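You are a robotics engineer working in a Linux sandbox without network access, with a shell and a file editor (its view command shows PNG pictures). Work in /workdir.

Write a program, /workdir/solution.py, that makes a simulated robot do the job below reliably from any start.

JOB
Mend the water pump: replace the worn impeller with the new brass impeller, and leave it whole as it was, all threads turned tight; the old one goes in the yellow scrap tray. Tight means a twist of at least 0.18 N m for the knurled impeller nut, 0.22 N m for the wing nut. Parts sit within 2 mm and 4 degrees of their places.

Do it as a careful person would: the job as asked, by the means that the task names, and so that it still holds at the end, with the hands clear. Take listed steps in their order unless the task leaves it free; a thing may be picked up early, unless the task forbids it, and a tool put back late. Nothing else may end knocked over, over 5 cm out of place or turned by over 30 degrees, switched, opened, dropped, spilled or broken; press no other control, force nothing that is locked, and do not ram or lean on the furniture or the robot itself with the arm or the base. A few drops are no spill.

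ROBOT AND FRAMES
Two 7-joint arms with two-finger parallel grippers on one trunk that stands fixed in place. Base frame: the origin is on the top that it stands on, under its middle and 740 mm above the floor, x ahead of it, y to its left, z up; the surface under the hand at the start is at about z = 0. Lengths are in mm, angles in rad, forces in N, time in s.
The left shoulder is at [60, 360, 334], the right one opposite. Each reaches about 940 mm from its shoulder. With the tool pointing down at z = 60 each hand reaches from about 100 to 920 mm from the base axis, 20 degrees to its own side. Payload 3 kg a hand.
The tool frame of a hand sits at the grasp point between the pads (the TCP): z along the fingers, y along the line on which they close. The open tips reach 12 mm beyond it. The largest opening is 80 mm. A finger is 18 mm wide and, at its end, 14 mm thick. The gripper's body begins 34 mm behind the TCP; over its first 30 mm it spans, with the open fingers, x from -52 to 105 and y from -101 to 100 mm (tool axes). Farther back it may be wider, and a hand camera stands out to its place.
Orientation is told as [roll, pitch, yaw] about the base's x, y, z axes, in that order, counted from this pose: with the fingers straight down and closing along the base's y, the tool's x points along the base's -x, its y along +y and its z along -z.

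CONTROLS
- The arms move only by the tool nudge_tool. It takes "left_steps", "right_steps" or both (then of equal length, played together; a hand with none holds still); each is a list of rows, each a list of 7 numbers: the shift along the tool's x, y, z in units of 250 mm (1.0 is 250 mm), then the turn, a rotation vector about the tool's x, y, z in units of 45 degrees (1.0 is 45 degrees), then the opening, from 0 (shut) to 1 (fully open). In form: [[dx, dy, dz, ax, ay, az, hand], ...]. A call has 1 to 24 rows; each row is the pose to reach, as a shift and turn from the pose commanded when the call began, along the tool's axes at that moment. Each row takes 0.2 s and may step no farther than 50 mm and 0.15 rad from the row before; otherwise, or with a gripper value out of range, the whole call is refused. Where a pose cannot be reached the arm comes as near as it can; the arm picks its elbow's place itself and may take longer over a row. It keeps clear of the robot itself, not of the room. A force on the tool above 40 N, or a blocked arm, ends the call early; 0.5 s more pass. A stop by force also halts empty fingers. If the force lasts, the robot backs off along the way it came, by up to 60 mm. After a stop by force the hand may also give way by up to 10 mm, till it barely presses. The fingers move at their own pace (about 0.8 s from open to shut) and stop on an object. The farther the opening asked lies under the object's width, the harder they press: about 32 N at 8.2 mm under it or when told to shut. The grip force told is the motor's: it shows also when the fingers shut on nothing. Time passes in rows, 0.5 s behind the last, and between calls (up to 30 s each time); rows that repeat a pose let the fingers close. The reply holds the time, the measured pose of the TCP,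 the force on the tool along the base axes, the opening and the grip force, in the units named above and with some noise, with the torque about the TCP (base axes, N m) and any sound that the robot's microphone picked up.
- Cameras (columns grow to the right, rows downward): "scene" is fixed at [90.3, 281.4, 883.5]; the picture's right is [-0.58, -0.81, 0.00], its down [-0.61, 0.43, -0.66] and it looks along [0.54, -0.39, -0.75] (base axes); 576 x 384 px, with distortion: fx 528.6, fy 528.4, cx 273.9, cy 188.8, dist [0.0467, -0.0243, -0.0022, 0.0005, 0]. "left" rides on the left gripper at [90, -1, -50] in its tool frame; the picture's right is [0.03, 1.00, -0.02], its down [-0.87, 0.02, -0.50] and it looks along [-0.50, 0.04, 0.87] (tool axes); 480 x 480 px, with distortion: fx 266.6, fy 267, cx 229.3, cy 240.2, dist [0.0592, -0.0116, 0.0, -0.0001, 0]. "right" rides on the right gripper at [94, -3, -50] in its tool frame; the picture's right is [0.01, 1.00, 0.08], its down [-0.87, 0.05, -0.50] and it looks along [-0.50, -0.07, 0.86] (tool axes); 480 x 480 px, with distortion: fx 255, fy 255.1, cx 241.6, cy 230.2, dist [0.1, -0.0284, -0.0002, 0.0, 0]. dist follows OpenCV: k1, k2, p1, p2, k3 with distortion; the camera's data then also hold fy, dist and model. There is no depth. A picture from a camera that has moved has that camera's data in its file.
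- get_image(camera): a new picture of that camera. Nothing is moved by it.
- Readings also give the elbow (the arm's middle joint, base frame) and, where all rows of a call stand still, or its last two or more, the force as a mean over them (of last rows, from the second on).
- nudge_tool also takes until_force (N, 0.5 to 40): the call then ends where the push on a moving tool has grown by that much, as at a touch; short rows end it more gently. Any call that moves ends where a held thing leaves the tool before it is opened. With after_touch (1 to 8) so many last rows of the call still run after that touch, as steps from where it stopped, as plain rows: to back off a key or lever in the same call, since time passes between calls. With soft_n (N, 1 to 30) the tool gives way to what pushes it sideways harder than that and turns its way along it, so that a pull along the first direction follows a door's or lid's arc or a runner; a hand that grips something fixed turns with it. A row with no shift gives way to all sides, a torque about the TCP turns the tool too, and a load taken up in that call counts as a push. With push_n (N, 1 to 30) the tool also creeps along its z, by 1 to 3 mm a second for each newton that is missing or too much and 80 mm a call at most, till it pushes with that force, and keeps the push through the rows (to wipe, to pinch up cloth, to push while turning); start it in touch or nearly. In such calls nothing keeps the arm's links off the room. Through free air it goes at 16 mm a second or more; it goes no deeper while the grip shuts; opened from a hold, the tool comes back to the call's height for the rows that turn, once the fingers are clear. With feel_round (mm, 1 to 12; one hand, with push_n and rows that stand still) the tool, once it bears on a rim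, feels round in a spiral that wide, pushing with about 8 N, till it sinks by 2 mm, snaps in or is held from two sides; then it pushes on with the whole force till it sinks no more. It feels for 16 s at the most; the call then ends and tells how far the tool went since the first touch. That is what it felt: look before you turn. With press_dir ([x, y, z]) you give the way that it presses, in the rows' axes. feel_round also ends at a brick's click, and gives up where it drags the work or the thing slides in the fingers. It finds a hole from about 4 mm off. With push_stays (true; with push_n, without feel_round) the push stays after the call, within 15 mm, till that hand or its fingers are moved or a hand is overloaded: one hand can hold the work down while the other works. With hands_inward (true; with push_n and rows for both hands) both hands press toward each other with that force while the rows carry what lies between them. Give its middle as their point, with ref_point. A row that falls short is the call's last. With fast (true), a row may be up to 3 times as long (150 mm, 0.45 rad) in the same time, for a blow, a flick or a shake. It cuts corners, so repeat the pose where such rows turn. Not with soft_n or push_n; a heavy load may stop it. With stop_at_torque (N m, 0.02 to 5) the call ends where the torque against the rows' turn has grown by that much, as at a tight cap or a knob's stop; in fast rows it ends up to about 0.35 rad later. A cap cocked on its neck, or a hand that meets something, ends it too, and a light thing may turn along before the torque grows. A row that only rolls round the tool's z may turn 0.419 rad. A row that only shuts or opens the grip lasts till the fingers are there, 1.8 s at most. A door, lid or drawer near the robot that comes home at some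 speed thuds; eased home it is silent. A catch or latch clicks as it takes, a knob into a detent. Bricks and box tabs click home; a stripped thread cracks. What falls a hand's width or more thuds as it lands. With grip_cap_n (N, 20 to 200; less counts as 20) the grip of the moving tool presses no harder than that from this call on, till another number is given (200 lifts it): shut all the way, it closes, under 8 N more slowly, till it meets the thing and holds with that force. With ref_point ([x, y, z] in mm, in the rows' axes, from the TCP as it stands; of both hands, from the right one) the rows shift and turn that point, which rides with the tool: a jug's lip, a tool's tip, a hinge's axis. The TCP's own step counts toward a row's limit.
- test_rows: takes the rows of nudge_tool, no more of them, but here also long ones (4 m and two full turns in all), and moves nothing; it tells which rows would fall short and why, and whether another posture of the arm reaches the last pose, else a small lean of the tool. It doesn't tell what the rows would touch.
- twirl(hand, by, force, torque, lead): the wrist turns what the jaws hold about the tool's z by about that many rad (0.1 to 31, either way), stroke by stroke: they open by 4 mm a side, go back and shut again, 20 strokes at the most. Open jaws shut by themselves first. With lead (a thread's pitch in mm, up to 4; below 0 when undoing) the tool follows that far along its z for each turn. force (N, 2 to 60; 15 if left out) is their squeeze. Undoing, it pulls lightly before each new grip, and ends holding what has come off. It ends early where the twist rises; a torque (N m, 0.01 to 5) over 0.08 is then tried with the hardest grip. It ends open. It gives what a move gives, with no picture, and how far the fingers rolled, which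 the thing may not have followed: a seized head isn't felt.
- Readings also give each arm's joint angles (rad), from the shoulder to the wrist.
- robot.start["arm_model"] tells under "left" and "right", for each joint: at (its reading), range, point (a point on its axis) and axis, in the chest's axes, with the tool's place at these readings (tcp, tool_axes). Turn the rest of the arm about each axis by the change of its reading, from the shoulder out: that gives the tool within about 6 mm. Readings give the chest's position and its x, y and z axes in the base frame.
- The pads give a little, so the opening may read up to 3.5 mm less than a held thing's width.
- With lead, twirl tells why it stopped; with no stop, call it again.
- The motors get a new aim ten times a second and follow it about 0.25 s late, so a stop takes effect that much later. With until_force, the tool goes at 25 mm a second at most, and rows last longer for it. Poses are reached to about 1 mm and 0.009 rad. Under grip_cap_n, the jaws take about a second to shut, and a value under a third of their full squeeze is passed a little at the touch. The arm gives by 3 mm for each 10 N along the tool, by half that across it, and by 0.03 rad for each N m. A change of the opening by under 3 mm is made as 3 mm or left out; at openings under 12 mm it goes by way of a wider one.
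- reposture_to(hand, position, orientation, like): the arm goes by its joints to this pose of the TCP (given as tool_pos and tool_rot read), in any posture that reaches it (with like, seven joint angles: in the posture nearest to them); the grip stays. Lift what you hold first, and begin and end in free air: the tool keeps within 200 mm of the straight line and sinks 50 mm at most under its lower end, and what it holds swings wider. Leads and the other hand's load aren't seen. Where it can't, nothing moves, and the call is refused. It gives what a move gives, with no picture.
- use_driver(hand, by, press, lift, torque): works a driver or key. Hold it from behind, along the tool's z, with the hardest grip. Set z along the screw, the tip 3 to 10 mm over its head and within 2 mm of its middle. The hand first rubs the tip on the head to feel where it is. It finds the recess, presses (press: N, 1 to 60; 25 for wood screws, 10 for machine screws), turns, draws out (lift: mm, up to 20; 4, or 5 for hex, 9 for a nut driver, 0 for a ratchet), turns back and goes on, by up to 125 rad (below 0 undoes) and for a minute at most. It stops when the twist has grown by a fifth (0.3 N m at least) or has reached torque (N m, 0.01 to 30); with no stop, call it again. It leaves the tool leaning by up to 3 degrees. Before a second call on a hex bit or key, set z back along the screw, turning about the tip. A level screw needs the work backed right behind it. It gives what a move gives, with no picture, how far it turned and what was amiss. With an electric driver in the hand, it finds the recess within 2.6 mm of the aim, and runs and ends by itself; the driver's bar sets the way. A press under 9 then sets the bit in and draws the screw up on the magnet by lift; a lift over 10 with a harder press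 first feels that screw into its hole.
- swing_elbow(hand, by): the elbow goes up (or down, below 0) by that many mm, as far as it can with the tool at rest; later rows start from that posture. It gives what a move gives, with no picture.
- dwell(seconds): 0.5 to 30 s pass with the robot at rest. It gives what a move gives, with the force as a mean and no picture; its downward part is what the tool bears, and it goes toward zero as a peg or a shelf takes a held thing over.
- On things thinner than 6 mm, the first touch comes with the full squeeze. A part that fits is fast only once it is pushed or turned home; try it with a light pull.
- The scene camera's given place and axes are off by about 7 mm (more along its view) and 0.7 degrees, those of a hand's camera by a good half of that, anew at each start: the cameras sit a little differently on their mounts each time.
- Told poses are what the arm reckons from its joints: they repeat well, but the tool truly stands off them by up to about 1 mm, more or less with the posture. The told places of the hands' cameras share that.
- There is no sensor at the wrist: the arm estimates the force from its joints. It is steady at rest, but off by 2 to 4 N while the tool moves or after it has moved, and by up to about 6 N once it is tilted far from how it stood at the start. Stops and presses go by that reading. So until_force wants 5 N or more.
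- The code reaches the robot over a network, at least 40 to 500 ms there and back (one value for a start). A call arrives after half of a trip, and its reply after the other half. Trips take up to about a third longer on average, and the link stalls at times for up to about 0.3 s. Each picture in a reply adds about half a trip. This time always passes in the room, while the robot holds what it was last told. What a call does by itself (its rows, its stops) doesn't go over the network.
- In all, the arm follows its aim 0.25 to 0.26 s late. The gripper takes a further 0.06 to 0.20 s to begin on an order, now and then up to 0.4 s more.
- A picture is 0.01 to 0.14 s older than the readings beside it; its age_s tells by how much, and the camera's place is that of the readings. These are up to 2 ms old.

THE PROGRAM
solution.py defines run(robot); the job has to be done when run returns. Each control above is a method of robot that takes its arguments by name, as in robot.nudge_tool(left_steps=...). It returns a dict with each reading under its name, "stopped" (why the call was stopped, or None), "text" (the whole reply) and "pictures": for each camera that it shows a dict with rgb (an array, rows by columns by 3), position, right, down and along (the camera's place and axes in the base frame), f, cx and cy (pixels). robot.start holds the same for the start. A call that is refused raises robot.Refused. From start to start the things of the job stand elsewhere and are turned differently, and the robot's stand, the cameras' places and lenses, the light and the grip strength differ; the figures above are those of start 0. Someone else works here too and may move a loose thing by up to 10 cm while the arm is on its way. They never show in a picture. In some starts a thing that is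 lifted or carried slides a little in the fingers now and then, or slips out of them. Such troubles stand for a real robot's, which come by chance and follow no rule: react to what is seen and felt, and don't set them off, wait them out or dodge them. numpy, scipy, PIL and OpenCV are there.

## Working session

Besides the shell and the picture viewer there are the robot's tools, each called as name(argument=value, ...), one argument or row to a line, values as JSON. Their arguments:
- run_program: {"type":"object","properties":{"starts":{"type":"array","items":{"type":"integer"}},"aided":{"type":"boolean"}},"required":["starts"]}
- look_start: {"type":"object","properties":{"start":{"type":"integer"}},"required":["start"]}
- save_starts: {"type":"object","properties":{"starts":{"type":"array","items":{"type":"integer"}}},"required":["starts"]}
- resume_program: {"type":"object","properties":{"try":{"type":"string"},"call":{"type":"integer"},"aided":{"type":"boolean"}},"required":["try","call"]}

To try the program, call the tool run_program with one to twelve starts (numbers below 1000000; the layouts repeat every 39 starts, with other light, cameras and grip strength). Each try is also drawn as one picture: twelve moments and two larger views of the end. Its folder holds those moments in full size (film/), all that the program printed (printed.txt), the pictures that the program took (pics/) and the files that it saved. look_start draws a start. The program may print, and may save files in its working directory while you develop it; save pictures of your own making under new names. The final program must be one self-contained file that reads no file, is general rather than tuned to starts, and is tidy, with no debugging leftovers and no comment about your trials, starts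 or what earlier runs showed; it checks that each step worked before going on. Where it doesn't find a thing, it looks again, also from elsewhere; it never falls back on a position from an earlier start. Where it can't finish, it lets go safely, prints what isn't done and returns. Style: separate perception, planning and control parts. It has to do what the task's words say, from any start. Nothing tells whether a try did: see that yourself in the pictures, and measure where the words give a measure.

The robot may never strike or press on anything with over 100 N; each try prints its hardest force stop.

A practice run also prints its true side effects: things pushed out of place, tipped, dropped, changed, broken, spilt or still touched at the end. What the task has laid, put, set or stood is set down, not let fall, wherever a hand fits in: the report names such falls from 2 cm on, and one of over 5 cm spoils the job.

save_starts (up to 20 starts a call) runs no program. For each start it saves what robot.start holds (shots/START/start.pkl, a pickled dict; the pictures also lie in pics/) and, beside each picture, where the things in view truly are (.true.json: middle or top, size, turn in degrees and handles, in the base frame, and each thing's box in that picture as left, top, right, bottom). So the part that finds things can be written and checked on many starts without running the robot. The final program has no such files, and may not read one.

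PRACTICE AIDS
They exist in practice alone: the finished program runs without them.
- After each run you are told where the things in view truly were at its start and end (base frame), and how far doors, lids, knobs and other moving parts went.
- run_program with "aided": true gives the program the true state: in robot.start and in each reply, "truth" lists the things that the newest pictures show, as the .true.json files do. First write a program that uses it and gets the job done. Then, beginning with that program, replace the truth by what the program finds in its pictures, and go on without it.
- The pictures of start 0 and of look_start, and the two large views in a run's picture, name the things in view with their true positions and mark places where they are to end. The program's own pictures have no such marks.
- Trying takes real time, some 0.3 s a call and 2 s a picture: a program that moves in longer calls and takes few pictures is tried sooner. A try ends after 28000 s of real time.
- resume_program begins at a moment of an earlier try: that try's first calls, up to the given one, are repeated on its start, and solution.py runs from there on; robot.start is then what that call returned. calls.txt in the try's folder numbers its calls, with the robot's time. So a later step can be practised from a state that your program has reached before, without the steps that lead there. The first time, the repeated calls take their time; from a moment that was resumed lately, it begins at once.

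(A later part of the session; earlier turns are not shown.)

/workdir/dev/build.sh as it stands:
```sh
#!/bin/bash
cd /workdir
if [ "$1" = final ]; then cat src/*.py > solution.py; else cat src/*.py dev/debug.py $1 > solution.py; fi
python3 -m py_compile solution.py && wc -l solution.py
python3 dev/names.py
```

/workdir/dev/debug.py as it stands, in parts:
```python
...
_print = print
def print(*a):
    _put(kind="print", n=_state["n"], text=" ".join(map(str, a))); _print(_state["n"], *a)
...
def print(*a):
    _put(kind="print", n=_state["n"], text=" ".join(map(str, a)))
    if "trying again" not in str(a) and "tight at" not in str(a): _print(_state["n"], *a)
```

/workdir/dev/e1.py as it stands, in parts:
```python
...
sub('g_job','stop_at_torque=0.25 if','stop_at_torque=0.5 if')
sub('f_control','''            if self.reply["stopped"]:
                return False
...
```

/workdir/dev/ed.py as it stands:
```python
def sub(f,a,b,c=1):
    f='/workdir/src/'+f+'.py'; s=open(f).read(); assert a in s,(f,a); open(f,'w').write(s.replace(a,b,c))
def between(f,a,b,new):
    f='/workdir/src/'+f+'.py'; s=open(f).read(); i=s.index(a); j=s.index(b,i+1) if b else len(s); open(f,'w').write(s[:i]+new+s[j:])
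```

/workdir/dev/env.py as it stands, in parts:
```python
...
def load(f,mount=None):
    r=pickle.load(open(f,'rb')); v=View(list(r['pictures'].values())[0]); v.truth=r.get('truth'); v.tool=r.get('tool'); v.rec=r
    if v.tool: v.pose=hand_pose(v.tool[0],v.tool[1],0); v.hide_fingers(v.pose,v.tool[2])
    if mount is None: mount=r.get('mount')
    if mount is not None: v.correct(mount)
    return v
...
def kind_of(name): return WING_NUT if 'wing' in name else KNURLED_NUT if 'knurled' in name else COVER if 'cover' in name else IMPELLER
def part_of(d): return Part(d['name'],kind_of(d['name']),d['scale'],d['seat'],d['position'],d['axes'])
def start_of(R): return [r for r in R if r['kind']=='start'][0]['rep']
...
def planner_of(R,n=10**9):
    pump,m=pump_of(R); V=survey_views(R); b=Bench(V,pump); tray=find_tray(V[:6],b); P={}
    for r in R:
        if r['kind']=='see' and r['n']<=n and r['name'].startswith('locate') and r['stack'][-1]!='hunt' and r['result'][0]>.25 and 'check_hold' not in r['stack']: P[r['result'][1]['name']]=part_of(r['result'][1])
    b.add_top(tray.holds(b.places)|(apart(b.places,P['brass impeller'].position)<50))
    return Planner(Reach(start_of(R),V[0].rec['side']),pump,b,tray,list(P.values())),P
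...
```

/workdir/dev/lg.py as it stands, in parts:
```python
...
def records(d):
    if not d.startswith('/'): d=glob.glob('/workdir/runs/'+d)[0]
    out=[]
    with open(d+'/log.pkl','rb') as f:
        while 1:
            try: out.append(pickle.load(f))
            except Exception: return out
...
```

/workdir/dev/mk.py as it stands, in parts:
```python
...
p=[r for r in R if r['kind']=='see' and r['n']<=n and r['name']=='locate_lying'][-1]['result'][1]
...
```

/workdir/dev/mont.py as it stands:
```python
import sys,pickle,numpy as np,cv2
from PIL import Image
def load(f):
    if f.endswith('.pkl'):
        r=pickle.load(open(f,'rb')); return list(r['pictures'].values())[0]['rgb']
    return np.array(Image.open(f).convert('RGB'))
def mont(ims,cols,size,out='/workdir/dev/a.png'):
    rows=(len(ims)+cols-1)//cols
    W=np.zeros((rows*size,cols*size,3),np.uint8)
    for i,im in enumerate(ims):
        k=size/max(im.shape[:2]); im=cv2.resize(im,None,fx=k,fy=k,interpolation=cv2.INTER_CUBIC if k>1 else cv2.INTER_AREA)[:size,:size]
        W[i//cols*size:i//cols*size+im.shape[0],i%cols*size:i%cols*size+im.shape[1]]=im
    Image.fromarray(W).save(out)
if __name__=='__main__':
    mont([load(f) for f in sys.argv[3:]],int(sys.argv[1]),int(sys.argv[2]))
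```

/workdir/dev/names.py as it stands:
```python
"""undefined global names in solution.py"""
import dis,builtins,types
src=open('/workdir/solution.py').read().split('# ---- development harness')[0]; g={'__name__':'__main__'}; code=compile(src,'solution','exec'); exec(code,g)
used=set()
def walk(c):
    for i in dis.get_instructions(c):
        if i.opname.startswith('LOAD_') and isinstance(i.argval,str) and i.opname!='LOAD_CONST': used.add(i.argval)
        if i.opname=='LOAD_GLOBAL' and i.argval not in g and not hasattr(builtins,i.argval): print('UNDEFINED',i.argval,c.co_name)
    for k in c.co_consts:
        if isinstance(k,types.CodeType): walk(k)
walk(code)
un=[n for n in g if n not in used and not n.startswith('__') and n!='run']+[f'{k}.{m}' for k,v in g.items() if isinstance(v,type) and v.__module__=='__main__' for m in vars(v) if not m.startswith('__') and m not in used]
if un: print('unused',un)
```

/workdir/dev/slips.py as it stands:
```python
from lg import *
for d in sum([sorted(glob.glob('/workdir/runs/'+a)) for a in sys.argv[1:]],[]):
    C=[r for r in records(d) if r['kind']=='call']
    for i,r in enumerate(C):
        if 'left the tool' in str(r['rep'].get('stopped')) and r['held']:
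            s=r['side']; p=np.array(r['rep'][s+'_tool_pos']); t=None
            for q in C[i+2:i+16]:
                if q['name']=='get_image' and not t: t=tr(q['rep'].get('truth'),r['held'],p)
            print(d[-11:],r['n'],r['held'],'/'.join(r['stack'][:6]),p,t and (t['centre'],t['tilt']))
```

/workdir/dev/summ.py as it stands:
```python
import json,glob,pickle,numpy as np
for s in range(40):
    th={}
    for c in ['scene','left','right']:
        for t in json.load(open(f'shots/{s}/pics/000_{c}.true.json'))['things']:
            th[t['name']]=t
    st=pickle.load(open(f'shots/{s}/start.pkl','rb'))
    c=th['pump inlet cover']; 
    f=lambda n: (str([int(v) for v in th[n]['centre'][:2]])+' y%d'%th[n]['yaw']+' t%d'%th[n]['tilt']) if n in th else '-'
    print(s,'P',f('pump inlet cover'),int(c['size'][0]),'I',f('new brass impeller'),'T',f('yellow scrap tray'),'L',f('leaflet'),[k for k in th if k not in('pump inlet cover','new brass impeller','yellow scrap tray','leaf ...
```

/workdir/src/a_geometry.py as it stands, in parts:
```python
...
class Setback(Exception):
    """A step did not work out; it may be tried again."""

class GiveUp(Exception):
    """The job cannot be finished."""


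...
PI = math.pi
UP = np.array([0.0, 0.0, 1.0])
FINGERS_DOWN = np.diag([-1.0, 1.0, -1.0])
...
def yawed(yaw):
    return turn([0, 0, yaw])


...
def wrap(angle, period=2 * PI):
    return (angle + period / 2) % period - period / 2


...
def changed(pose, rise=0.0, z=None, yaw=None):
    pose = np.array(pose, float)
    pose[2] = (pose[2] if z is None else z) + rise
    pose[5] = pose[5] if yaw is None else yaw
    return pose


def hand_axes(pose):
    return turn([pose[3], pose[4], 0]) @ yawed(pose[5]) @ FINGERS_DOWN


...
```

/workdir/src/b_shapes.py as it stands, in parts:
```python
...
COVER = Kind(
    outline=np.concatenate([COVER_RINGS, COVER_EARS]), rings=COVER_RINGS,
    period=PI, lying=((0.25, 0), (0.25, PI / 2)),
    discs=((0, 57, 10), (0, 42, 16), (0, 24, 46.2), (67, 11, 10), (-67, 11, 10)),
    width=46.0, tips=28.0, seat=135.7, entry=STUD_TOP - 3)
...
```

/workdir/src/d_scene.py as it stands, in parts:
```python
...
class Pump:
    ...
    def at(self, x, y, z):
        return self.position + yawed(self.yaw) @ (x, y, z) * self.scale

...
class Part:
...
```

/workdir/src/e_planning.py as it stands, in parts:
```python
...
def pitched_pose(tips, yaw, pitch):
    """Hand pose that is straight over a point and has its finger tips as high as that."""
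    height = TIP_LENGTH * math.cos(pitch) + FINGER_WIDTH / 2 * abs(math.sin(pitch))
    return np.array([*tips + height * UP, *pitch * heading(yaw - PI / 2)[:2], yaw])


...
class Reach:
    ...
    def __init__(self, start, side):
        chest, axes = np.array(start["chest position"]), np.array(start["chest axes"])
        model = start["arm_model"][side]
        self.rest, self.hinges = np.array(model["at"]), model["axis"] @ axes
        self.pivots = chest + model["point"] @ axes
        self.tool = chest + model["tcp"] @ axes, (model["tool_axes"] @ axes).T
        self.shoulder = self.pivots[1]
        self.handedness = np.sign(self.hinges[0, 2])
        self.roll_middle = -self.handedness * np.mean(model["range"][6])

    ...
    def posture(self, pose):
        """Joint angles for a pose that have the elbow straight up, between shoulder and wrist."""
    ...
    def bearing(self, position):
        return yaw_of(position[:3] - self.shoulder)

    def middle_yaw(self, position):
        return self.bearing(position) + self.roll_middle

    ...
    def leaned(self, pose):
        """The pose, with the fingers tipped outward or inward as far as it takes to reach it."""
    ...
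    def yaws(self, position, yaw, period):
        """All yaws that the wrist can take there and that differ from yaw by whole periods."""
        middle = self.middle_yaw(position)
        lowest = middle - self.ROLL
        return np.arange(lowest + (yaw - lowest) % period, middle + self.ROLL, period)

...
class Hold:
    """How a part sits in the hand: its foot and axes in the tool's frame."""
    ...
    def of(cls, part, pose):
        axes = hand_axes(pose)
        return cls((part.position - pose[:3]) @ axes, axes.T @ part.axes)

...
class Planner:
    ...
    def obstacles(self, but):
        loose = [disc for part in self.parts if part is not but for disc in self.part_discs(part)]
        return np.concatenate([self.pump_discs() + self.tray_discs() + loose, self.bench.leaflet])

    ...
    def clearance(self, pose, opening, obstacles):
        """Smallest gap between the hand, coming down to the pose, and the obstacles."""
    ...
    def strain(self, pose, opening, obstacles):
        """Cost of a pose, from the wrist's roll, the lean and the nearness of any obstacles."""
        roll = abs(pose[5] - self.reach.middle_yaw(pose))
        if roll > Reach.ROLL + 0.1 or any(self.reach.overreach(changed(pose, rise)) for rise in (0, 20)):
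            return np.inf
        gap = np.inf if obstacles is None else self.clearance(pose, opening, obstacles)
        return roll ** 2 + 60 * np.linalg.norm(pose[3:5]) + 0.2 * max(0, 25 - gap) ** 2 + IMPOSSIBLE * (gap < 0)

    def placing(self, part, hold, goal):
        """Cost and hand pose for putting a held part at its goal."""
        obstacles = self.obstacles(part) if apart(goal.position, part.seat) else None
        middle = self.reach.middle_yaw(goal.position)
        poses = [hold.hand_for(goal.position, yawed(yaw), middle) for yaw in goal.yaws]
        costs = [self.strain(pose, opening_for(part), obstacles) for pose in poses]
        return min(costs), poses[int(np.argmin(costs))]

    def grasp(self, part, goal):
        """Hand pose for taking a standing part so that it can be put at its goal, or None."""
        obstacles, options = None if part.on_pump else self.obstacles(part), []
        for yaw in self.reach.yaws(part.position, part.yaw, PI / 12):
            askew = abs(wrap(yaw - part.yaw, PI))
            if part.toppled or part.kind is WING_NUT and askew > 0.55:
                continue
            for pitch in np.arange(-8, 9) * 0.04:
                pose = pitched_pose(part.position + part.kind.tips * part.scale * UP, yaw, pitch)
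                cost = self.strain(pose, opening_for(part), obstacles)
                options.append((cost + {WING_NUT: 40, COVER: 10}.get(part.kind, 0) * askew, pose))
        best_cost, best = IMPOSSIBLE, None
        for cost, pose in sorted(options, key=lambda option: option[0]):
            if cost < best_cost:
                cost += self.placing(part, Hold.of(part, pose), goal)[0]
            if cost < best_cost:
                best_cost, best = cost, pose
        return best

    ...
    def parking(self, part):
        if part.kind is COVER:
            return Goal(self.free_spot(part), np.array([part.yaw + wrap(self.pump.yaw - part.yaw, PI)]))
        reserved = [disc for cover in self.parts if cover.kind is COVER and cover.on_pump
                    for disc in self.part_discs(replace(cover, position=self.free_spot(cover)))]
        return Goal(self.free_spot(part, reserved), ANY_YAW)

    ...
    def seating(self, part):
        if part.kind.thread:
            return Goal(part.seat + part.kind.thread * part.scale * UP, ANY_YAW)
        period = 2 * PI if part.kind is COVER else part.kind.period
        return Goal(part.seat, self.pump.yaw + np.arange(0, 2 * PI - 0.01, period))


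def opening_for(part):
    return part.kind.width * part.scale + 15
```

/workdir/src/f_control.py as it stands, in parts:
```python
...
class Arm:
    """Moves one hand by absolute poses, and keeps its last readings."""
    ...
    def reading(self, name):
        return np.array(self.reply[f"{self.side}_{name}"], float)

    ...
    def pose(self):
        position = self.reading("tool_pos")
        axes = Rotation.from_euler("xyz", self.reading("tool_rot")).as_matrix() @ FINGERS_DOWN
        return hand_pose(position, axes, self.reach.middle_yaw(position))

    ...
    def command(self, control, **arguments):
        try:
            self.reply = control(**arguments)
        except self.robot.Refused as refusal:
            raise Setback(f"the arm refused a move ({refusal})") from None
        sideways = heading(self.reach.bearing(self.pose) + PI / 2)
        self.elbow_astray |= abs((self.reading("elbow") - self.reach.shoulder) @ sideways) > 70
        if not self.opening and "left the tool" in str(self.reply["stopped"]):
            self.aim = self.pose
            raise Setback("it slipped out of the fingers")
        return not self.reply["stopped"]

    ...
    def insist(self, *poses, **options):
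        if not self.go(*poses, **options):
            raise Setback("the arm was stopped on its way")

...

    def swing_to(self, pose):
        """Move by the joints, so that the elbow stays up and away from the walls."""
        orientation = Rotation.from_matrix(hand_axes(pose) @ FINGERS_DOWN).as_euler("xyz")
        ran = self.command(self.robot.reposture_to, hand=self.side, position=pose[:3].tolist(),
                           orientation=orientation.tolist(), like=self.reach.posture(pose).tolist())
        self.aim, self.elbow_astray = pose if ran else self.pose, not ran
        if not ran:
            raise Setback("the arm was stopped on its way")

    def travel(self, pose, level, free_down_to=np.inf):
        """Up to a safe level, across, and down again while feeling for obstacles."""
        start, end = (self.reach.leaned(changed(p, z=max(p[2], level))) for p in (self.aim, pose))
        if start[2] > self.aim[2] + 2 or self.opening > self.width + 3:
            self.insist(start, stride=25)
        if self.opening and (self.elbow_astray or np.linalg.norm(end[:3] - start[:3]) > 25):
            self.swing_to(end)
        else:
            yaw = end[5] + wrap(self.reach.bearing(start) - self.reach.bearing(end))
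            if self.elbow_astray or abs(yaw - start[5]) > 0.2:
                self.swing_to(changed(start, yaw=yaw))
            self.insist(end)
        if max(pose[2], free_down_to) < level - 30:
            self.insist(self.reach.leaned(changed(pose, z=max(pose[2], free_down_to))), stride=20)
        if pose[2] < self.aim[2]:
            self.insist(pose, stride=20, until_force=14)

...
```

```bash
cd /workdir/dev; cat mk.py; cat x1.py | head -40; cat ed.py; python3 - <<'E'
from env import *
R=records('033_start11'); plan,P=planner_of(R,167)
print(P.keys()); r=[r for r in R if r['kind']=='call' and r['n']==167][0]
print(r['side'],r['pose'],r['rep']['right_joint angles'],r['rep']['right_elbow'])
part=[p for p in P.values() if p.name==r['held']][0]
pump=plan.pump
plan.parts.append(Part('cover',COVER,pump.scale,pump.at(0,0,COVER.seat),pump.at(0,0,COVER.seat),yawed(pump.yaw)))
g=plan.parking(part); c,pose=plan.placing(part,Hold(*r['hold']),g); print(c,pose)
re=plan.reach
yaw=pose[5]+wrap(re.bearing(r['pose'])-re.bearing(pose)); print(yaw,re.middle_yaw(r['pose']))
print(re.posture(changed(r['pose'],yaw=yaw)),re.posture(r['pose']))
print(start_of(R)['arm_model']['right']['range'])
for q in R:
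    if q['kind']=='call' and q['name']=='reposture_to' and q['n']>90: print(q['n'],np.array(q['kw']['position']),np.array(q['kw']['like']),q['rep']['right_joint angles'])
E
```

```text
from env import *
R=records(sys.argv[1]); n=int(sys.argv[2]); pump,m=pump_of(R)
p=[r for r in R if r['kind']=='see' and r['n']<=n and r['name']=='locate_lying'][-1]['result'][1]
print(f"\n_P=Part('n',WING_NUT,{p['scale']},np.zeros(3),np.array({p['position'].tolist()}),np.array({p['axes'].tolist()})); _Z={pump.position[2]}; _SIDE='{pics(R)[-1]['side']}'")

_P=Part('n',WING_NUT,1.0226818460635019,np.zeros(3),np.array([752.4853500417636, -94.14453443601681, 0.31851057194129845]),np.array([[-0.8728713653587028, -0.24706392349665116, -0.4207790361261768], [-0.39902043056299785, -0.13492982579288998, 0.9069601083315737], [-0.2808527648611516, 0.9595589402522083, 0.01919282813723451]])); _Z=-8.194094220702741; _SIDE='right'
def run(robot):
    np.set_printoptions(suppress=True,precision=1,linewidth=250)
    a=Arm(robot,_SIDE); robot.get_image(camera=_SIDE); part=_P
    def show(k):
        t=min([t for t in a.reply['truth'] if 'wing' in t['name']],key=lambda t:apart(t['centre'],part.position))
        _print(k,a.pose[:3],a.reading('force').round(),a.width,a.reading('finger_force'),t['centre'],t['yaw'],t['tilt'],t['foot_top_z'])
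    yaw=yaw_of(part.axes[:,2])+PI; yaw=a.aim[5]+wrap(yaw-a.aim[5]); w=37.4*part.scale
    c=part.position+part.axes[:,2]*15*part.scale; _print(part.axes*100,yaw,w)
    p=pitched_pose(np.array([*c[:2],_Z+1.2]),yaw,.4); p[:3]+=heading(yaw)*(9*math.cos(.4)-12*math.sin(.4))
    a.opening=w+8; a.go(changed(p,rise=25)); a.settle(changed(p,rise=3)); a.lower(p); show('down')
    for o in (w+4,w+.5,w-3,0):
        a.grip(o); show(o)
    a.go(changed(a.aim,rise=30),stride=3); show('up')
    q=pitched_pose(np.array([*c[:2],_Z+1.2]),yaw,-.3)
    a.go(changed(q,rise=30)); show('pitched')
def sub(f,a,b,c=1):
    f='/workdir/src/'+f+'.py'; s=open(f).read(); assert a in s,(f,a); open(f,'w').write(s.replace(a,b,c))
def between(f,a,b,new):
    f='/workdir/src/'+f+'.py'; s=open(f).read(); i=s.index(a); j=s.index(b,i+1) if b else len(s); open(f,'w').write(s[:i]+new+s[j:])
dict_keys(['brass impeller', 'first wing nut', 'second wing nut'])
right [787.4   -4.7  207.5    0.03  -0.07   3.58] [0.424, 1.018, 0.07, 0.731, -0.063, 1.309, -3.107] [342.1, -225.9, 430.1]
6.271727360655471 [ 532.15 -112.11   13.3    -0.02    0.07    0.26]
0.23122769331340365 1.2399885848774417
[ 0.45  1.03  0.    0.8  -0.    1.24  0.22] [ 0.45  1.03 -0.    0.8  -0.    1.24 -3.12]
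[[-2.86234, 2.86234], [-1.72788, 1.72788], [-2.86234, 2.86234], [0.10472, 3.03687], [-2.86234, 2.86234], [-0.57596, 3.12414], [-3.64774, 2.07694]]
103 [786.81  -4.25 244.41] [ 0.46  1.   -0.    0.77 -0.    1.29 -2.09] [0.436, 0.993, 0.038, 0.777, -0.03, 1.281, -2.077]
105 [786.81  -4.25 244.41] [ 0.46  1.    0.    0.77 -0.    1.29  0.51] [0.469, 1.002, -0.033, 0.763, 0.026, 1.288, 0.508]
108 [786.81  -4.25 244.41] [ 0.46  1.    0.    0.77 -0.    1.29  0.22] [0.452, 0.991, 0.007, 0.778, -0.009, 1.278, 0.223]
152 [786.81  -4.25 244.41] [ 0.46  1.   -0.    0.77 -0.    1.29  0.51] [0.442, 1.002, 0.033, 0.757, -0.028, 1.295, 0.524]
155 [786.81  -4.25 244.41] [ 0.46  1.   -0.    0.77 -0.    1.29 -2.09] [0.422, 0.998, 0.073, 0.768, -0.065, 1.286, -2.068]
158 [786.81  -4.25 244.41] [ 0.46  1.   -0.    0.77 -0.    1.29 -3.13] [0.428, 0.993, 0.058, 0.775, -0.045, 1.283, -3.112]
```

```bash
cd /workdir/dev; cat > x1.py <<'E'

def run(robot):
    np.set_printoptions(suppress=True,precision=2,linewidth=250)
    a=Arm(robot,'right'); a.opening=0
    p0=a.pose; _print(p0,a.reading('joint angles'))
    for d in (-3.35,-3.0,-2.5,-2,-1,-0.3,0):
        try:
            t=changed(p0,yaw=p0[5]+d)
            a.swing_to(t); _print(d,'ok',a.pose,a.reading('joint angles'),a.reply['time_s'])
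            a.swing_to(p0); _print('back',a.reading('joint angles'))
        except Setback as e: _print(d,e,a.reach.posture(t))
E
./build.sh dev/x1.py
```

```text
1761 solution.py
```

resume_program(
  try="033_start11",
  call=167,
)

```text
start 11: the program ran to its end; ended at 385 s after 11 calls; force stops 0; side effects: wp wing0 is still touched; picture: runs/034_start11/film.png
truly, at the start (base frame, mm): new brass impeller middle [569.0, -4.0, 12.0], turned 179.0 degrees; pump inlet cover middle [712.0, -21.0, 179.0], turned -167.0 degrees; knurled impeller nut middle [712.0, -21.0, 179.0], turned -33.0 degrees; wing nut middle [787.0, -4.0, 175.0], turned -167.0 degrees; wing nut middle [638.0, -39.0, 176.0], turned 125.0 degrees; pan top [395.0, -109.0, 1.0], turned -161.0 degrees; leaflet middle [761.0, -296.0, 140.0], turned -168.0 degrees
truly, at the end (base frame, mm): new brass impeller middle [569.0, -4.0, 12.0], turned 179.0 degrees; pump inlet cover middle [712.0, -21.0, 179.0], turned -167.0 degrees; knurled impeller nut middle [712.0, -21.0, 179.0], turned -33.0 degrees; wing nut middle [787.0, -5.0, 240.0], turned 25.0 degrees; wing nut middle [492.0, 68.0, 8.0], turned 105.0 degrees; pan top [395.0, -109.0, 1.0], turned -161.0 degrees; leaflet middle [761.0, -296.0, 140.0], turned -168.0 degrees
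[787.8   -4.8  244.1    0.04  -0.08   3.58] [ 0.42  1.02  0.07  0.73 -0.06  1.31 -3.11]
-3.35 the arm refused a move (it found no way there; nothing moved) [ 0.45  1.02 -0.    0.73  0.    1.31  0.22]
-3.0 the arm refused a move (it found no way there; nothing moved) [ 0.45  1.02 -0.    0.73  0.    1.31 -0.13]
-2.5 the arm refused a move (it found no way there; nothing moved) [ 0.45  1.02 -0.    0.73  0.    1.31 -0.63]
-2 ok [787.7   -4.7  243.9    0.03  -0.08   1.58] [ 0.48  1.02 -0.06  0.73  0.05  1.31 -1.14] 372.5
back [ 0.44  1.02  0.04  0.72 -0.03  1.31 -3.12]
-1 ok [788.1   -4.7  244.5    0.04  -0.07   2.58] [ 0.44  1.02  0.03  0.72 -0.02  1.31 -2.13] 378.3
back [ 0.43  1.01  0.06  0.74 -0.05  1.3  -3.1 ]
-0.3 ok [788.    -4.5  244.4    0.04  -0.07   3.29] [ 0.44  1.02  0.03  0.72 -0.02  1.31 -2.82] 381.9
back [ 0.42  1.01  0.07  0.74 -0.06  1.3  -3.11]
0 ok [788.    -4.9  244.2    0.04  -0.08   3.58] [ 0.42  1.01  0.07  0.74 -0.06  1.3  -3.11] 384.1
back [ 0.42  1.01  0.07  0.74 -0.06  1.3  -3.11]
```

```bash
cd /workdir/dev; python3 - <<'E'
from env import *
R=records('033_start3'); plan,P=planner_of(R,451)
part=P['brass impeller']; goal=plan.seating(part); ob=plan.obstacles(part)
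for k,p in P.items(): print(k,p.position)
for yaw in plan.reach.yaws(part.position, part.yaw, PI / 12):
    out=[]
    for pitch in np.arange(-14,12)*.04:
        pose = pitched_pose(part.position + part.kind.tips * part.scale * UP, yaw, pitch)
        c=plan.strain(pose,opening_for(part),ob)
        if np.isfinite(c): out.append('%.2f:%d/%.0f'%(pitch,plan.clearance(pose,opening_for(part),ob),plan.placing(part,Hold.of(part,pose),goal)[0]))
    print('%.2f'%yaw,*out)
E
```

```text
brass impeller [768.68  87.4   -7.96]
first wing nut [ 459.45 -240.38   -8.42]
second wing nut [317.39 -20.43  -8.41]
cover [549.74  40.12  -8.3 ]
knurled nut [ 478.81 -320.03   -8.37]
worn impeller [435.05 -78.57  -4.06]
-1.00
-0.74
-0.48
-0.22 0.40:4/24 0.44:4/27
0.05 0.32:-2/19 0.36:-3/22 0.40:-4/24 0.44:-4/26
0.31 0.28:-4/17 0.32:-2/19 0.36:0/22 0.40:-2/24 0.44:-4/26
0.57 0.28:-4/17 0.32:-6/19 0.36:-8/21 0.40:-10/24 0.44:-12/26
0.83 0.28:-4/16 0.32:-6/19 0.36:-8/21 0.40:-10/24 0.44:-13/26
1.09 0.32:-14/19 0.36:-15/21 0.40:-15/24 0.44:-15/26
1.35 0.40:-15/24 0.44:-16/26
1.62
1.88
2.14
2.40
2.66
2.93 -0.56:3/35 -0.52:3/31 -0.48:4/29 -0.44:4/27 -0.40:4/24
3.19 -0.56:-5/34 -0.52:-5/31 -0.48:-5/29 -0.44:-4/26 -0.40:-4/24 -0.36:-3/22 -0.32:-2/19
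3.45 -0.56:-10/34 -0.52:-8/31 -0.48:-6/29 -0.44:-4/27 -0.40:-2/24 -0.36:0/22 -0.32:-2/19 -0.28:-4/17
```

```bash
cd /workdir/dev; python3 slips.py '033*' '027*'; python3 lg.py 033_start30 709 740 | grep -v "SEE hunt" | cut -c1-200
```

```text
033_start12 197 second wing nut pursue/park/set_down/carry/reach_to/travel [ 446.5 -352.3   27.7] ([446.0, -352.0, 4.0], 0)
033_start13 414 worn impeller pursue/scrap/take [ 682.2 -154.5  199.7] ([682.0, -153.0, 144.0], 0)
033_start21 427 knurled nut pursue/park/set_down/carry/reach_to/travel [ 676.5 -208.5  232.6] ([709.0, -202.0, 146.0], 126)
033_start30 492 knurled nut pursue/fit/put_on/carry/reach_to/travel [608.3 378.4 107.2] ([582.0, 328.0, 11.0], 89)
033_start33 460 brass impeller pursue/fit/put_on/carry/reach_to/travel [ 554.8 -107.9  128.5] ([560.0, -90.0, 6.0], 0)
033_start33 610 cover pursue/fit/put_on/carry/reach_to/travel [ 344.6 -113.8  123.8] ([344.0, -117.0, 16.0], 0)
/033_start6 377 knurled nut pursue/park/set_down/carry/reach_to/travel [ 443.9 -310.1   81.3] ([445.0, -308.0, 2.0], 0)
/033_start6 440 worn impeller pursue/scrap/put_in_tray/look/travel [704.5 -70.2 236. ] ([705.0, -71.0, 146.0], 0)
027_start17 339 knurled nut pursue/park/set_down/carry/reach_to/travel [642.3 485.1 222. ] ([648.0, 479.0, 7.0], 0)
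027_start30 395 knurled nut pursue/fit/put_on/carry/reach_to/travel [608.7 379.6 112. ] ([610.0, 358.0, 9.0], 0)
709 t1281 see_on_bench/reach_to/travel [768.4 288.9 232.1] 0.002 0.000 0.414 F[-2.  1.  1.] Mz0.11 w63.4 g0  
710 t1285 reach_to/travel/swing_to [598.6 -51.5 232. ] 0.004 0.002 -2.596 F[-1. -0.  1.] Mz0.02 w63.4 g0  
711 t1287 see_on_bench/reach_to/travel [598.9 -51.  125.8] 0.003 0.002 -2.597 F[-2.  0.  2.] Mz0.12 w63.4 g0  
712 t1288 find/see_on_bench/grip [598.8 -50.9 125.4] 0.002 0.002 -2.597 F[-2. -0.  2.] Mz0.16 w79.5 g0  
713 PIC pursue/fit/find/see_on_bench/look
713 SEE see_on_bench standing cover 0.77 [598.8 -51.4  -1.9] rise -143.1 err [-0.2  0.6 -0.6] dyaw 0.2 tilt 0/0
714 t1292 fit/take/reach_to [598.9 -51.3  67. ] 0.002 0.002 -2.597 F[-2.  0.  1.] Mz0.15 w63.4 g0  
715 t1293 fit/take/settle [598.8 -51.7  47.8] 0.002 0.002 -2.597 F[-1.  1.  1.] Mz0.17 w63.4 g0  
716 t1294 fit/take/settle [598.7 -51.7  43.7] 0.002 0.002 -2.597 F[-2.  1.  1.] Mz0.1 w63.4 g0  
717 t1295 fit/take/settle [598.9 -51.1  39.2] -0.005 -0.004 -2.596 F[-2.  0.  1.] Mz0.13 w63.4 g0  
718 t1296 take/seize/grip [598.8 -51.3  39.3] -0.005 -0.003 -2.597 F[-2.  0.  1.] Mz0.13 w0.0 g34  
718 PRINT the fingers missed the cover; trying again
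719 t1297 pursue/recover/grip [598.7 -51.3  39.2] -0.005 -0.003 -2.597 F[-2.  0.  1.] Mz0.13 w11.9 g0  
720 t1301 pursue/recover [599.4 -50.8 231.5] -0.005 -0.003 -2.597 F[-0. -1. -0.] Mz0.07 w11.9 g0  
721 t1302 hunt/look/travel [599.6 -51.  231.9] -0.005 -0.003 -2.597 F[-1. -1. -0.] Mz0.05 w79.9 g0  
722 t1304 look/travel/swing_to [601.6  19.1 263. ] 0.000 0.002 2.728 F[-1. -0.  2.] Mz0.12 w79.9 g0  
723 PIC pursue/fit/find/hunt/look/look
724 t1307 look/travel/swing_to [590.6  50.2 262.3] 0.003 -0.002 -2.084 F[-2.  0.  0.] Mz-0.01 w79.9 g0  
725 PIC pursue/fit/find/hunt/look/look
726 t1310 look/travel/swing_to [558.3  42.7 262.1] 0.002 0.002 -0.623 F[-0.  1.  0.] Mz0.06 w79.9 g0  
727 PIC pursue/fit/find/hunt/look/look
728 t1313 look/travel/swing_to [562.8  10.  262.5] -0.002 0.004 0.850 F[-2.  1.  1.] Mz0.08 w79.9 g0  
729 PIC pursue/fit/find/hunt/look/look
730 t1319 reach_to/travel/swing_to [ 643.5 -110.   231.8] 0.005 0.002 0.616 F[-1.  0.  1.] Mz0.14 w79.9 g0  
731 t1320 inspect/reach_to/travel [ 643.7 -110.1  155.9] 0.002 0.002 0.616 F[-1. -0.  1.] Mz0.07 w79.9 g0  
732 PIC pursue/fit/find/hunt/inspect/look
733 t1322 inspect/reach_to/travel [ 643.1 -109.5  232.8] 0.002 0.002 0.616 F[-0.  0. -1.] Mz0.04 w79.9 g0  
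734 t1326 reach_to/travel/swing_to [ 632.  -133.6  232.3] -0.001 0.002 -1.482 F[-2.  1.  1.] Mz0.08 w79.9 g0  
735 t1327 inspect/reach_to/travel [ 632.6 -133.2  155.4] 0.000 0.002 -1.480 F[-1. -0.  0.] Mz0.05 w79.9 g0  
736 PIC pursue/fit/find/hunt/inspect/look
737 t1328 inspect/reach_to/travel [ 632.1 -132.9  232.5] 0.000 0.002 -1.480 F[-1.  0.  0.] Mz0.03 w79.9 g0  
738 t1332 reach_to/travel/swing_to [ 617.8 -111.6  232.4] 0.000 0.003 2.700 F[-1.  0.  2.] Mz0.1 w79.9 g0  
739 t1334 inspect/reach_to/travel [ 617.4 -112.2  155.5] 0.000 0.004 2.702 F[-2.  1.  1.] Mz0.09 w79.9 g0  
740 PIC pursue/fit/find/hunt/inspect/look
740 SEE inspect standing cover 0.76 [ 630.6 -118.5   -2.2] rise -143.4 err [-0.4  0.5 -0.8] dyaw 0.4 tilt 0/0
740 SEE inspect lying cover 0.76 [ 630.7 -118.6   -2.2] rise -143.4 err [-0.4  0.5 -0.9] dyaw 0.4 tilt 0/0
```

```bash
cd /workdir/dev; python3 - <<'E'
from ed import *
sub('a_geometry','''class GiveUp(Exception):''','''class Refusal(Setback):
    """The robot would not make a move."""


class GiveUp(Exception):''')
sub('f_control','raise Setback(f"the arm refused','raise Refusal(f"the arm refused')
between('f_control','    def swing_to(','    def travel(','''    def swing_to(self, pose, halvings=2):
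        """Move by the joints, so that the elbow stays up and away from the walls."""
        orientation = Rotation.from_matrix(hand_axes(pose) @ FINGERS_DOWN).as_euler("xyz")
        try:
            ran = self.command(self.robot.reposture_to, hand=self.side, position=pose[:3].tolist(),
                               orientation=orientation.tolist(), like=self.reach.posture(pose).tolist())
        except Refusal:
            if halvings:
                self.swing_to(self.reach.leaned((self.aim + pose) / 2), halvings - 1)
                self.swing_to(pose, halvings - 1)
            else:
                self.insist(pose, stride=20, until_force=14)
            return
        self.aim, self.elbow_astray = pose if ran else self.pose, not ran
        if not ran:
            raise Setback("the arm was stopped on its way")

''')
sub('e_planning','np.arange(-8, 9) * 0.04','np.arange(-12, 11) * 0.04')
E
ls /workdir/runs | grep start32; ls /workdir/shots
```

```text
025_start32
0
1
10
11
12
13
14
15
16
17
18
19
2
20
21
22
23
24
25
26
27
28
29
3
30
31
32
33
34
35
36
37
38
39
4
5
6
7
8
9
```

look_start(
  start=32,
)

```text
time_s: 0.0
left_tool_pos: [512.5, 104.6, 436.6]
left_tool_rot: [0.0, 0.0, 0.0]
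left_force: [0.2, -0.2, 0.0]
left_moment: [0.02, 0.02, -0.01]
left_width: 80.0
left_finger_force: 0.0
left_joint angles: [0.424, -0.136, 0.086, 1.955, 0.012, 1.321, 0.504]
left_elbow: [92.1, 338.0, 657.9]
right_tool_pos: [375.3, -307.3, 409.2]
right_tool_rot: [-0.005, -0.002, 0.002]
right_force: [-0.1, -0.1, 0.0]
right_moment: [0.0, 0.0, 0.0]
right_width: 80.0
right_finger_force: 0.1
right_joint angles: [0.056, -0.775, 0.087, 2.559, 0.058, 1.356, 0.105]
right_elbow: [-102.0, -362.1, 617.0]
chest position: [-0.1, 0.1, 333.9]
chest axes: [[1.0, 0.0, 0.0], [0.0, 1.0, 0.0], [0.0, 0.0, 1.0]]
pictures: runs/035_start32/pics/000_scene.png, runs/035_start32/pics/000_right.png, runs/035_start32/pics/000_left.png
```

View /workdir/runs/035_start32/pics/000_scene.png

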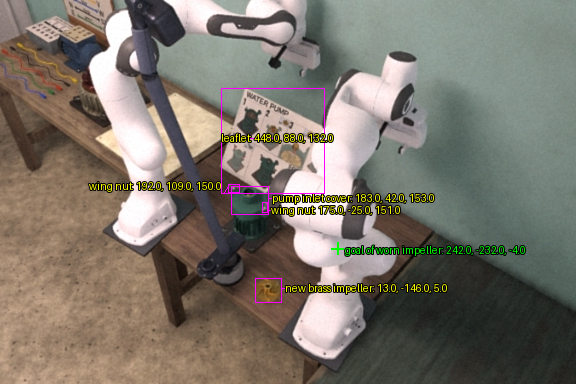

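View /workdir/runs/025_start32/film.png

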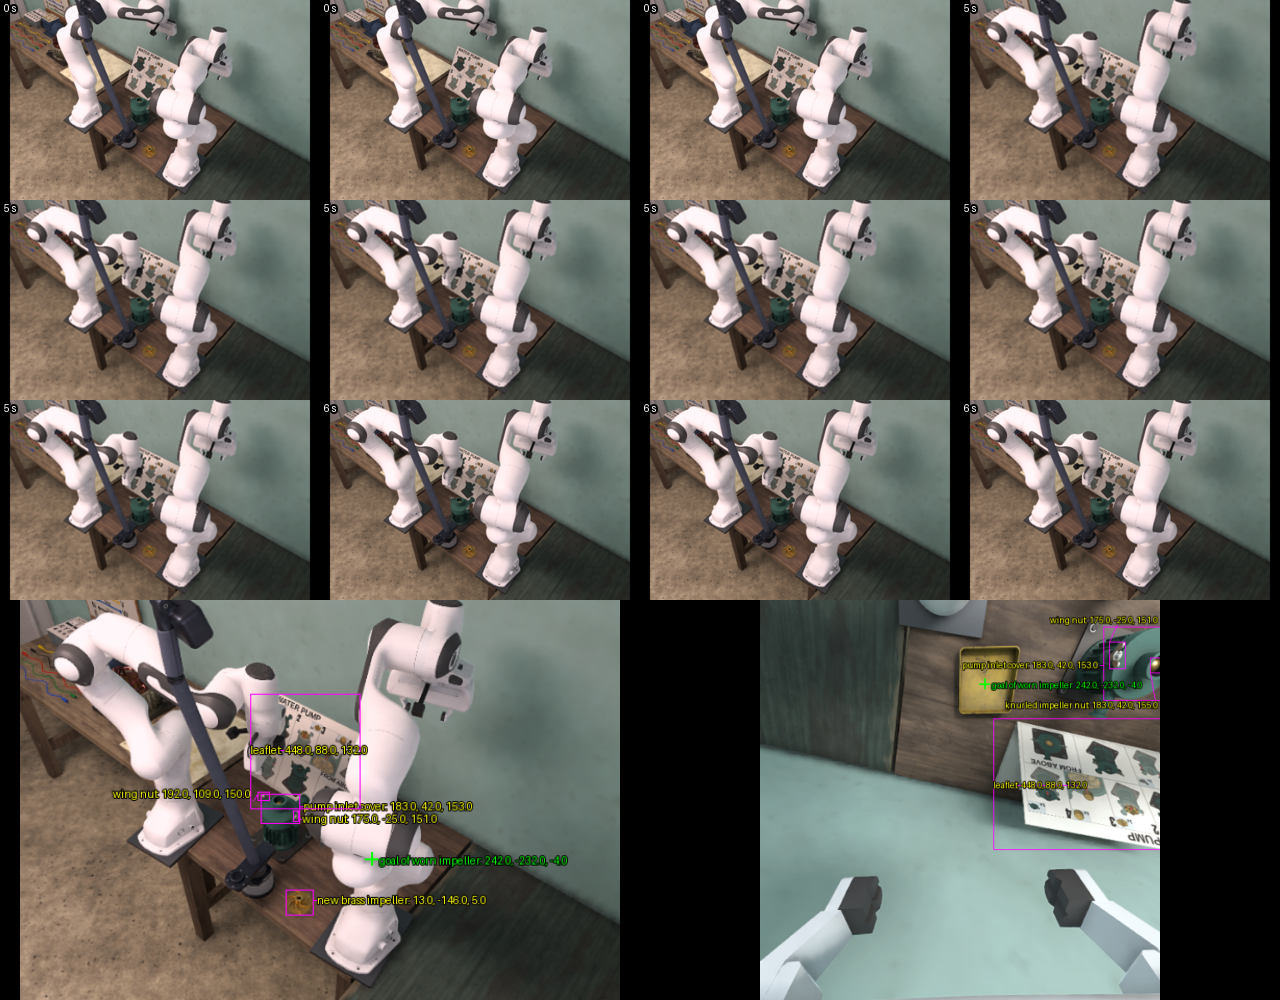

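save_starts(
  starts=[71,110,42,81],
)

```text
shots/71: start.pkl, pics/000_scene.true.json, pics/000_right.true.json, pics/000_left.true.json
shots/110: start.pkl, pics/000_scene.true.json, pics/000_right.true.json, pics/000_left.true.json
shots/42: start.pkl, pics/000_scene.true.json, pics/000_right.true.json, pics/000_left.true.json
shots/81: start.pkl, pics/000_scene.true.json, pics/000_right.true.json, pics/000_left.true.json
```

```bash
cd /workdir; sed -i 's/for s in range(40):/import sys\nfor s in map(int,sys.argv[1:]) if sys.argv[1:] else range(40):/' dev/summ.py; python3 dev/summ.py 32 71 110 3 42 81; python3 dev/summ.py | cut -c1-120; python3 - <<'E'
import pickle,numpy as np
for s in (32,71,110,0,3,42):
    st=pickle.load(open(f'shots/{s}/start.pkl','rb')); print(s,st['left_tool_pos'],st['right_tool_pos'],st['pictures']['scene']['position'],st['pictures']['scene']['along'])
E
cd dev; python3 - <<'E'
from env import *
ims=[cv2.imread(f'/workdir/shots/{s}/pics/000_{c}.png')[...,::-1] for s in (32,71) for c in ('scene','left','right')]
mont(ims,3,480)
E
```

```text
32 P [183, 42] y-97 t0 159 I [13, -146] y-71 t0 T [242, -232] y-83 t0 L [448, 88] y-96 t0 []
71 P [183, 42] y-97 t0 159 I [13, -146] y-71 t0 T - L [448, 88] y-96 t0 []
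110 P [183, 42] y-97 t0 159 I [13, -146] y-71 t0 T [242, -232] y-83 t0 L [448, 88] y-96 t0 []
3 P [719, -71] y-168 t0 163 I [769, 87] y-75 t0 T [434, -82] y149 t0 L [798, -276] y-174 t0 []
42 P [719, -71] y-168 t0 163 I [769, 87] y-75 t0 T [434, -81] y149 t0 L [798, -276] y-174 t0 []
81 P [719, -71] y-168 t0 163 I [769, 87] y-75 t0 T - L [798, -276] y-174 t0 []
0 P [705, -5] y-170 t0 156 I [545, 60] y98 t0 T [431, -86] y-154 t0 L [700, -284] y-169 t0 []
1 P [704, -174] y-178 t0 178 I [357, -73] y-156 t0 T [432, -258] y167 t0 L [704, -451] y-176 t0 []
2 P [722, -37] y-172 t0 155 I [663, 116] y20 t0 T - L [856, -308] y-175 t0 []
3 P [719, -71] y-168 t0 163 I [769, 87] y-75 t0 T [434, -82] y149 t0 L [798, -276] y-174 t0 []
4 P [685, -92] y-171 t0 174 I [359, -50] y-98 t0 T - L - []
5 P [757, 337] y-145 t0 174 I [562, 323] y83 t0 T [574, 99] y-127 t0 L - []
6 P [705, -71] y-173 t0 178 I [457, 12] y57 t0 T - L - []
7 P [714, 52] y-166 t0 175 I [473, 116] y-10 t0 T - L [816, -214] y-170 t0 []
8 P [739, -4] y-170 t0 170 I [471, 48] y-100 t0 T [552, -94] y-176 t0 L - []
9 P [706, -111] y-177 t0 171 I [453, -13] y-28 t0 T [383, -200] y-176 t0 L [779, -361] y-174 t0 []
10 P [712, 17] y-167 t0 157 I [507, 29] y72 t0 T - L - []
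11 P [712, -21] y-167 t0 179 I [569, -4] y179 t0 T - L [761, -296] y-168 t0 []
12 P [615, -292] y172 t0 162 I [420, -165] y85 t0 T [320, -337] y-178 t0 L [569, -562] y175 t0 []
13 P [681, -153] y-178 t0 177 I [661, 7] y-18 t0 T [398, -169] y-165 t0 L [606, -432] y-179 t0 []
14 P [614, -257] y178 t0 176 I [513, -112] y175 t0 T - L [663, -516] y-180 t0 []
15 P [617, -107] y-179 t0 176 I [471, 21] y-13 t0 T - L [665, -373] y-173 t0 []
16 P [607, -156] y176 t0 172 I [449, -65] y99 t0 T - L [549, -431] y176 t0 []
17 P [763, 354] y-145 t0 161 I [520, 326] y-15 t0 T - L - []
18 P [646, -198] y178 t0 153 I [554, -81] y93 t0 T [367, -218] y173 t0 L [551, -475] y178 t0 []
19 P [644, -238] y176 t0 159 I [507, -145] y-12 t0 T - L - []
20 P [617, -260] y179 t0 153 I [463, -134] y53 t0 T - L [527, -540] y177 t0 []
21 P [677, -209] y178 t0 166 I [648, -46] y137 t0 T - L [561, -420] y177 t0 []
22 P [720, -116] y-178 t0 156 I [569, -40] y95 t0 T [456, -325] y174 t0 L - []
23 P [768, 231] y-150 t0 159 I [577, 289] y83 t0 T - L - []
24 P [649, -245] y179 t0 167 I [512, -145] y16 t0 T - L [633, -514] y178 t0 []
25 P [738, -57] y-166 t0 172 I [632, 55] y-35 t0 T [447, -146] y-142 t0 L [785, -339] y-169 t0 []
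26 P [732, -46] y-173 t0 178 I [489, 51] y-109 t0 T - L [734, -324] y-173 t0 []
27 P [754, 374] y-144 t0 157 I [565, 377] y121 t0 T - L - []
28 P [746, 279] y-148 t0 164 I [464, 222] y110 t0 T - L - []
29 P [648, -254] y176 t0 178 I [344, -108] y149 t0 T [363, -287] y-178 t0 L [676, -520] y172 t0 []
30 P [768, 289] y-149 t0 165 I [553, 308] y-23 t0 T [531, 109] y-157 t0 L - []
31 P [712, -7] y-168 t0 172 I [509, 81] y108 t0 T [449, -174] y164 t0 L [822, -190] y-161 t0 []
32 P [183, 42] y-97 t0 159 I [13, -146] y-71 t0 T [242, -232] y-83 t0 L [448, 88] y-96 t0 []
33 P [624, -244] y176 t0 160 I [555, -108] y144 t0 T [413, -267] y29 t0 L [544, -525] y175 t0 []
34 P [725, -21] y-171 t0 180 I [521, 56] y-33 t0 T - L [815, -252] y-173 t0 []
35 P [643, -222] y-177 t0 166 I [341, -84] y-5 t0 T [432, -234] y-167 t0 L [615, -504] y-176 t0 []
36 P [662, -223] y177 t0 172 I [403, -75] y-6 t0 T [352, -297] y146 t0 L [670, -486] y178 t0 []
37 P [621, -195] y-178 t0 170 I [441, -98] y10 t0 T [377, -335] y-157 t0 L - []
38 P [643, -246] y175 t0 166 I [388, -126] y-49 t0 T [336, -287] y173 t0 L [698, -473] y162 t0 []
39 P [705, -5] y-170 t0 156 I [545, 60] y98 t0 T - L [700, -284] y-169 t0 []
32 [512.5, 104.6, 436.6] [375.3, -307.3, 409.2] [-765.9 -697.7 1407.1] [ 0.5876  0.395  -0.7062]
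71 [406.4, 56.8, 451.9] [493.4, -343.6, 407.1] [-125.7   25.  1135.2] [ 0.3915 -0.0601 -0.9182]
110 [483.3, 46.5, 377.8] [397.0, -278.7, 395.0] [ -91.1   89.7 1078.3] [ 0.2501 -0.0751 -0.9653]
0 [622.4, 201.0, 442.1] [574.3, -213.6, 369.2] [ 90.3 281.4 883.5] [ 0.5398 -0.3857 -0.7483]
3 [588.0, 220.5, 459.6] [536.0, -277.9, 384.7] [1105.9  246.5  908.3] [-0.5365 -0.2834 -0.7949]
42 [599.5, 241.6, 381.8] [551.1, -263.7, 378.1] [1565.5  412.   878.7] [-0.7605 -0.3313 -0.5585]
```

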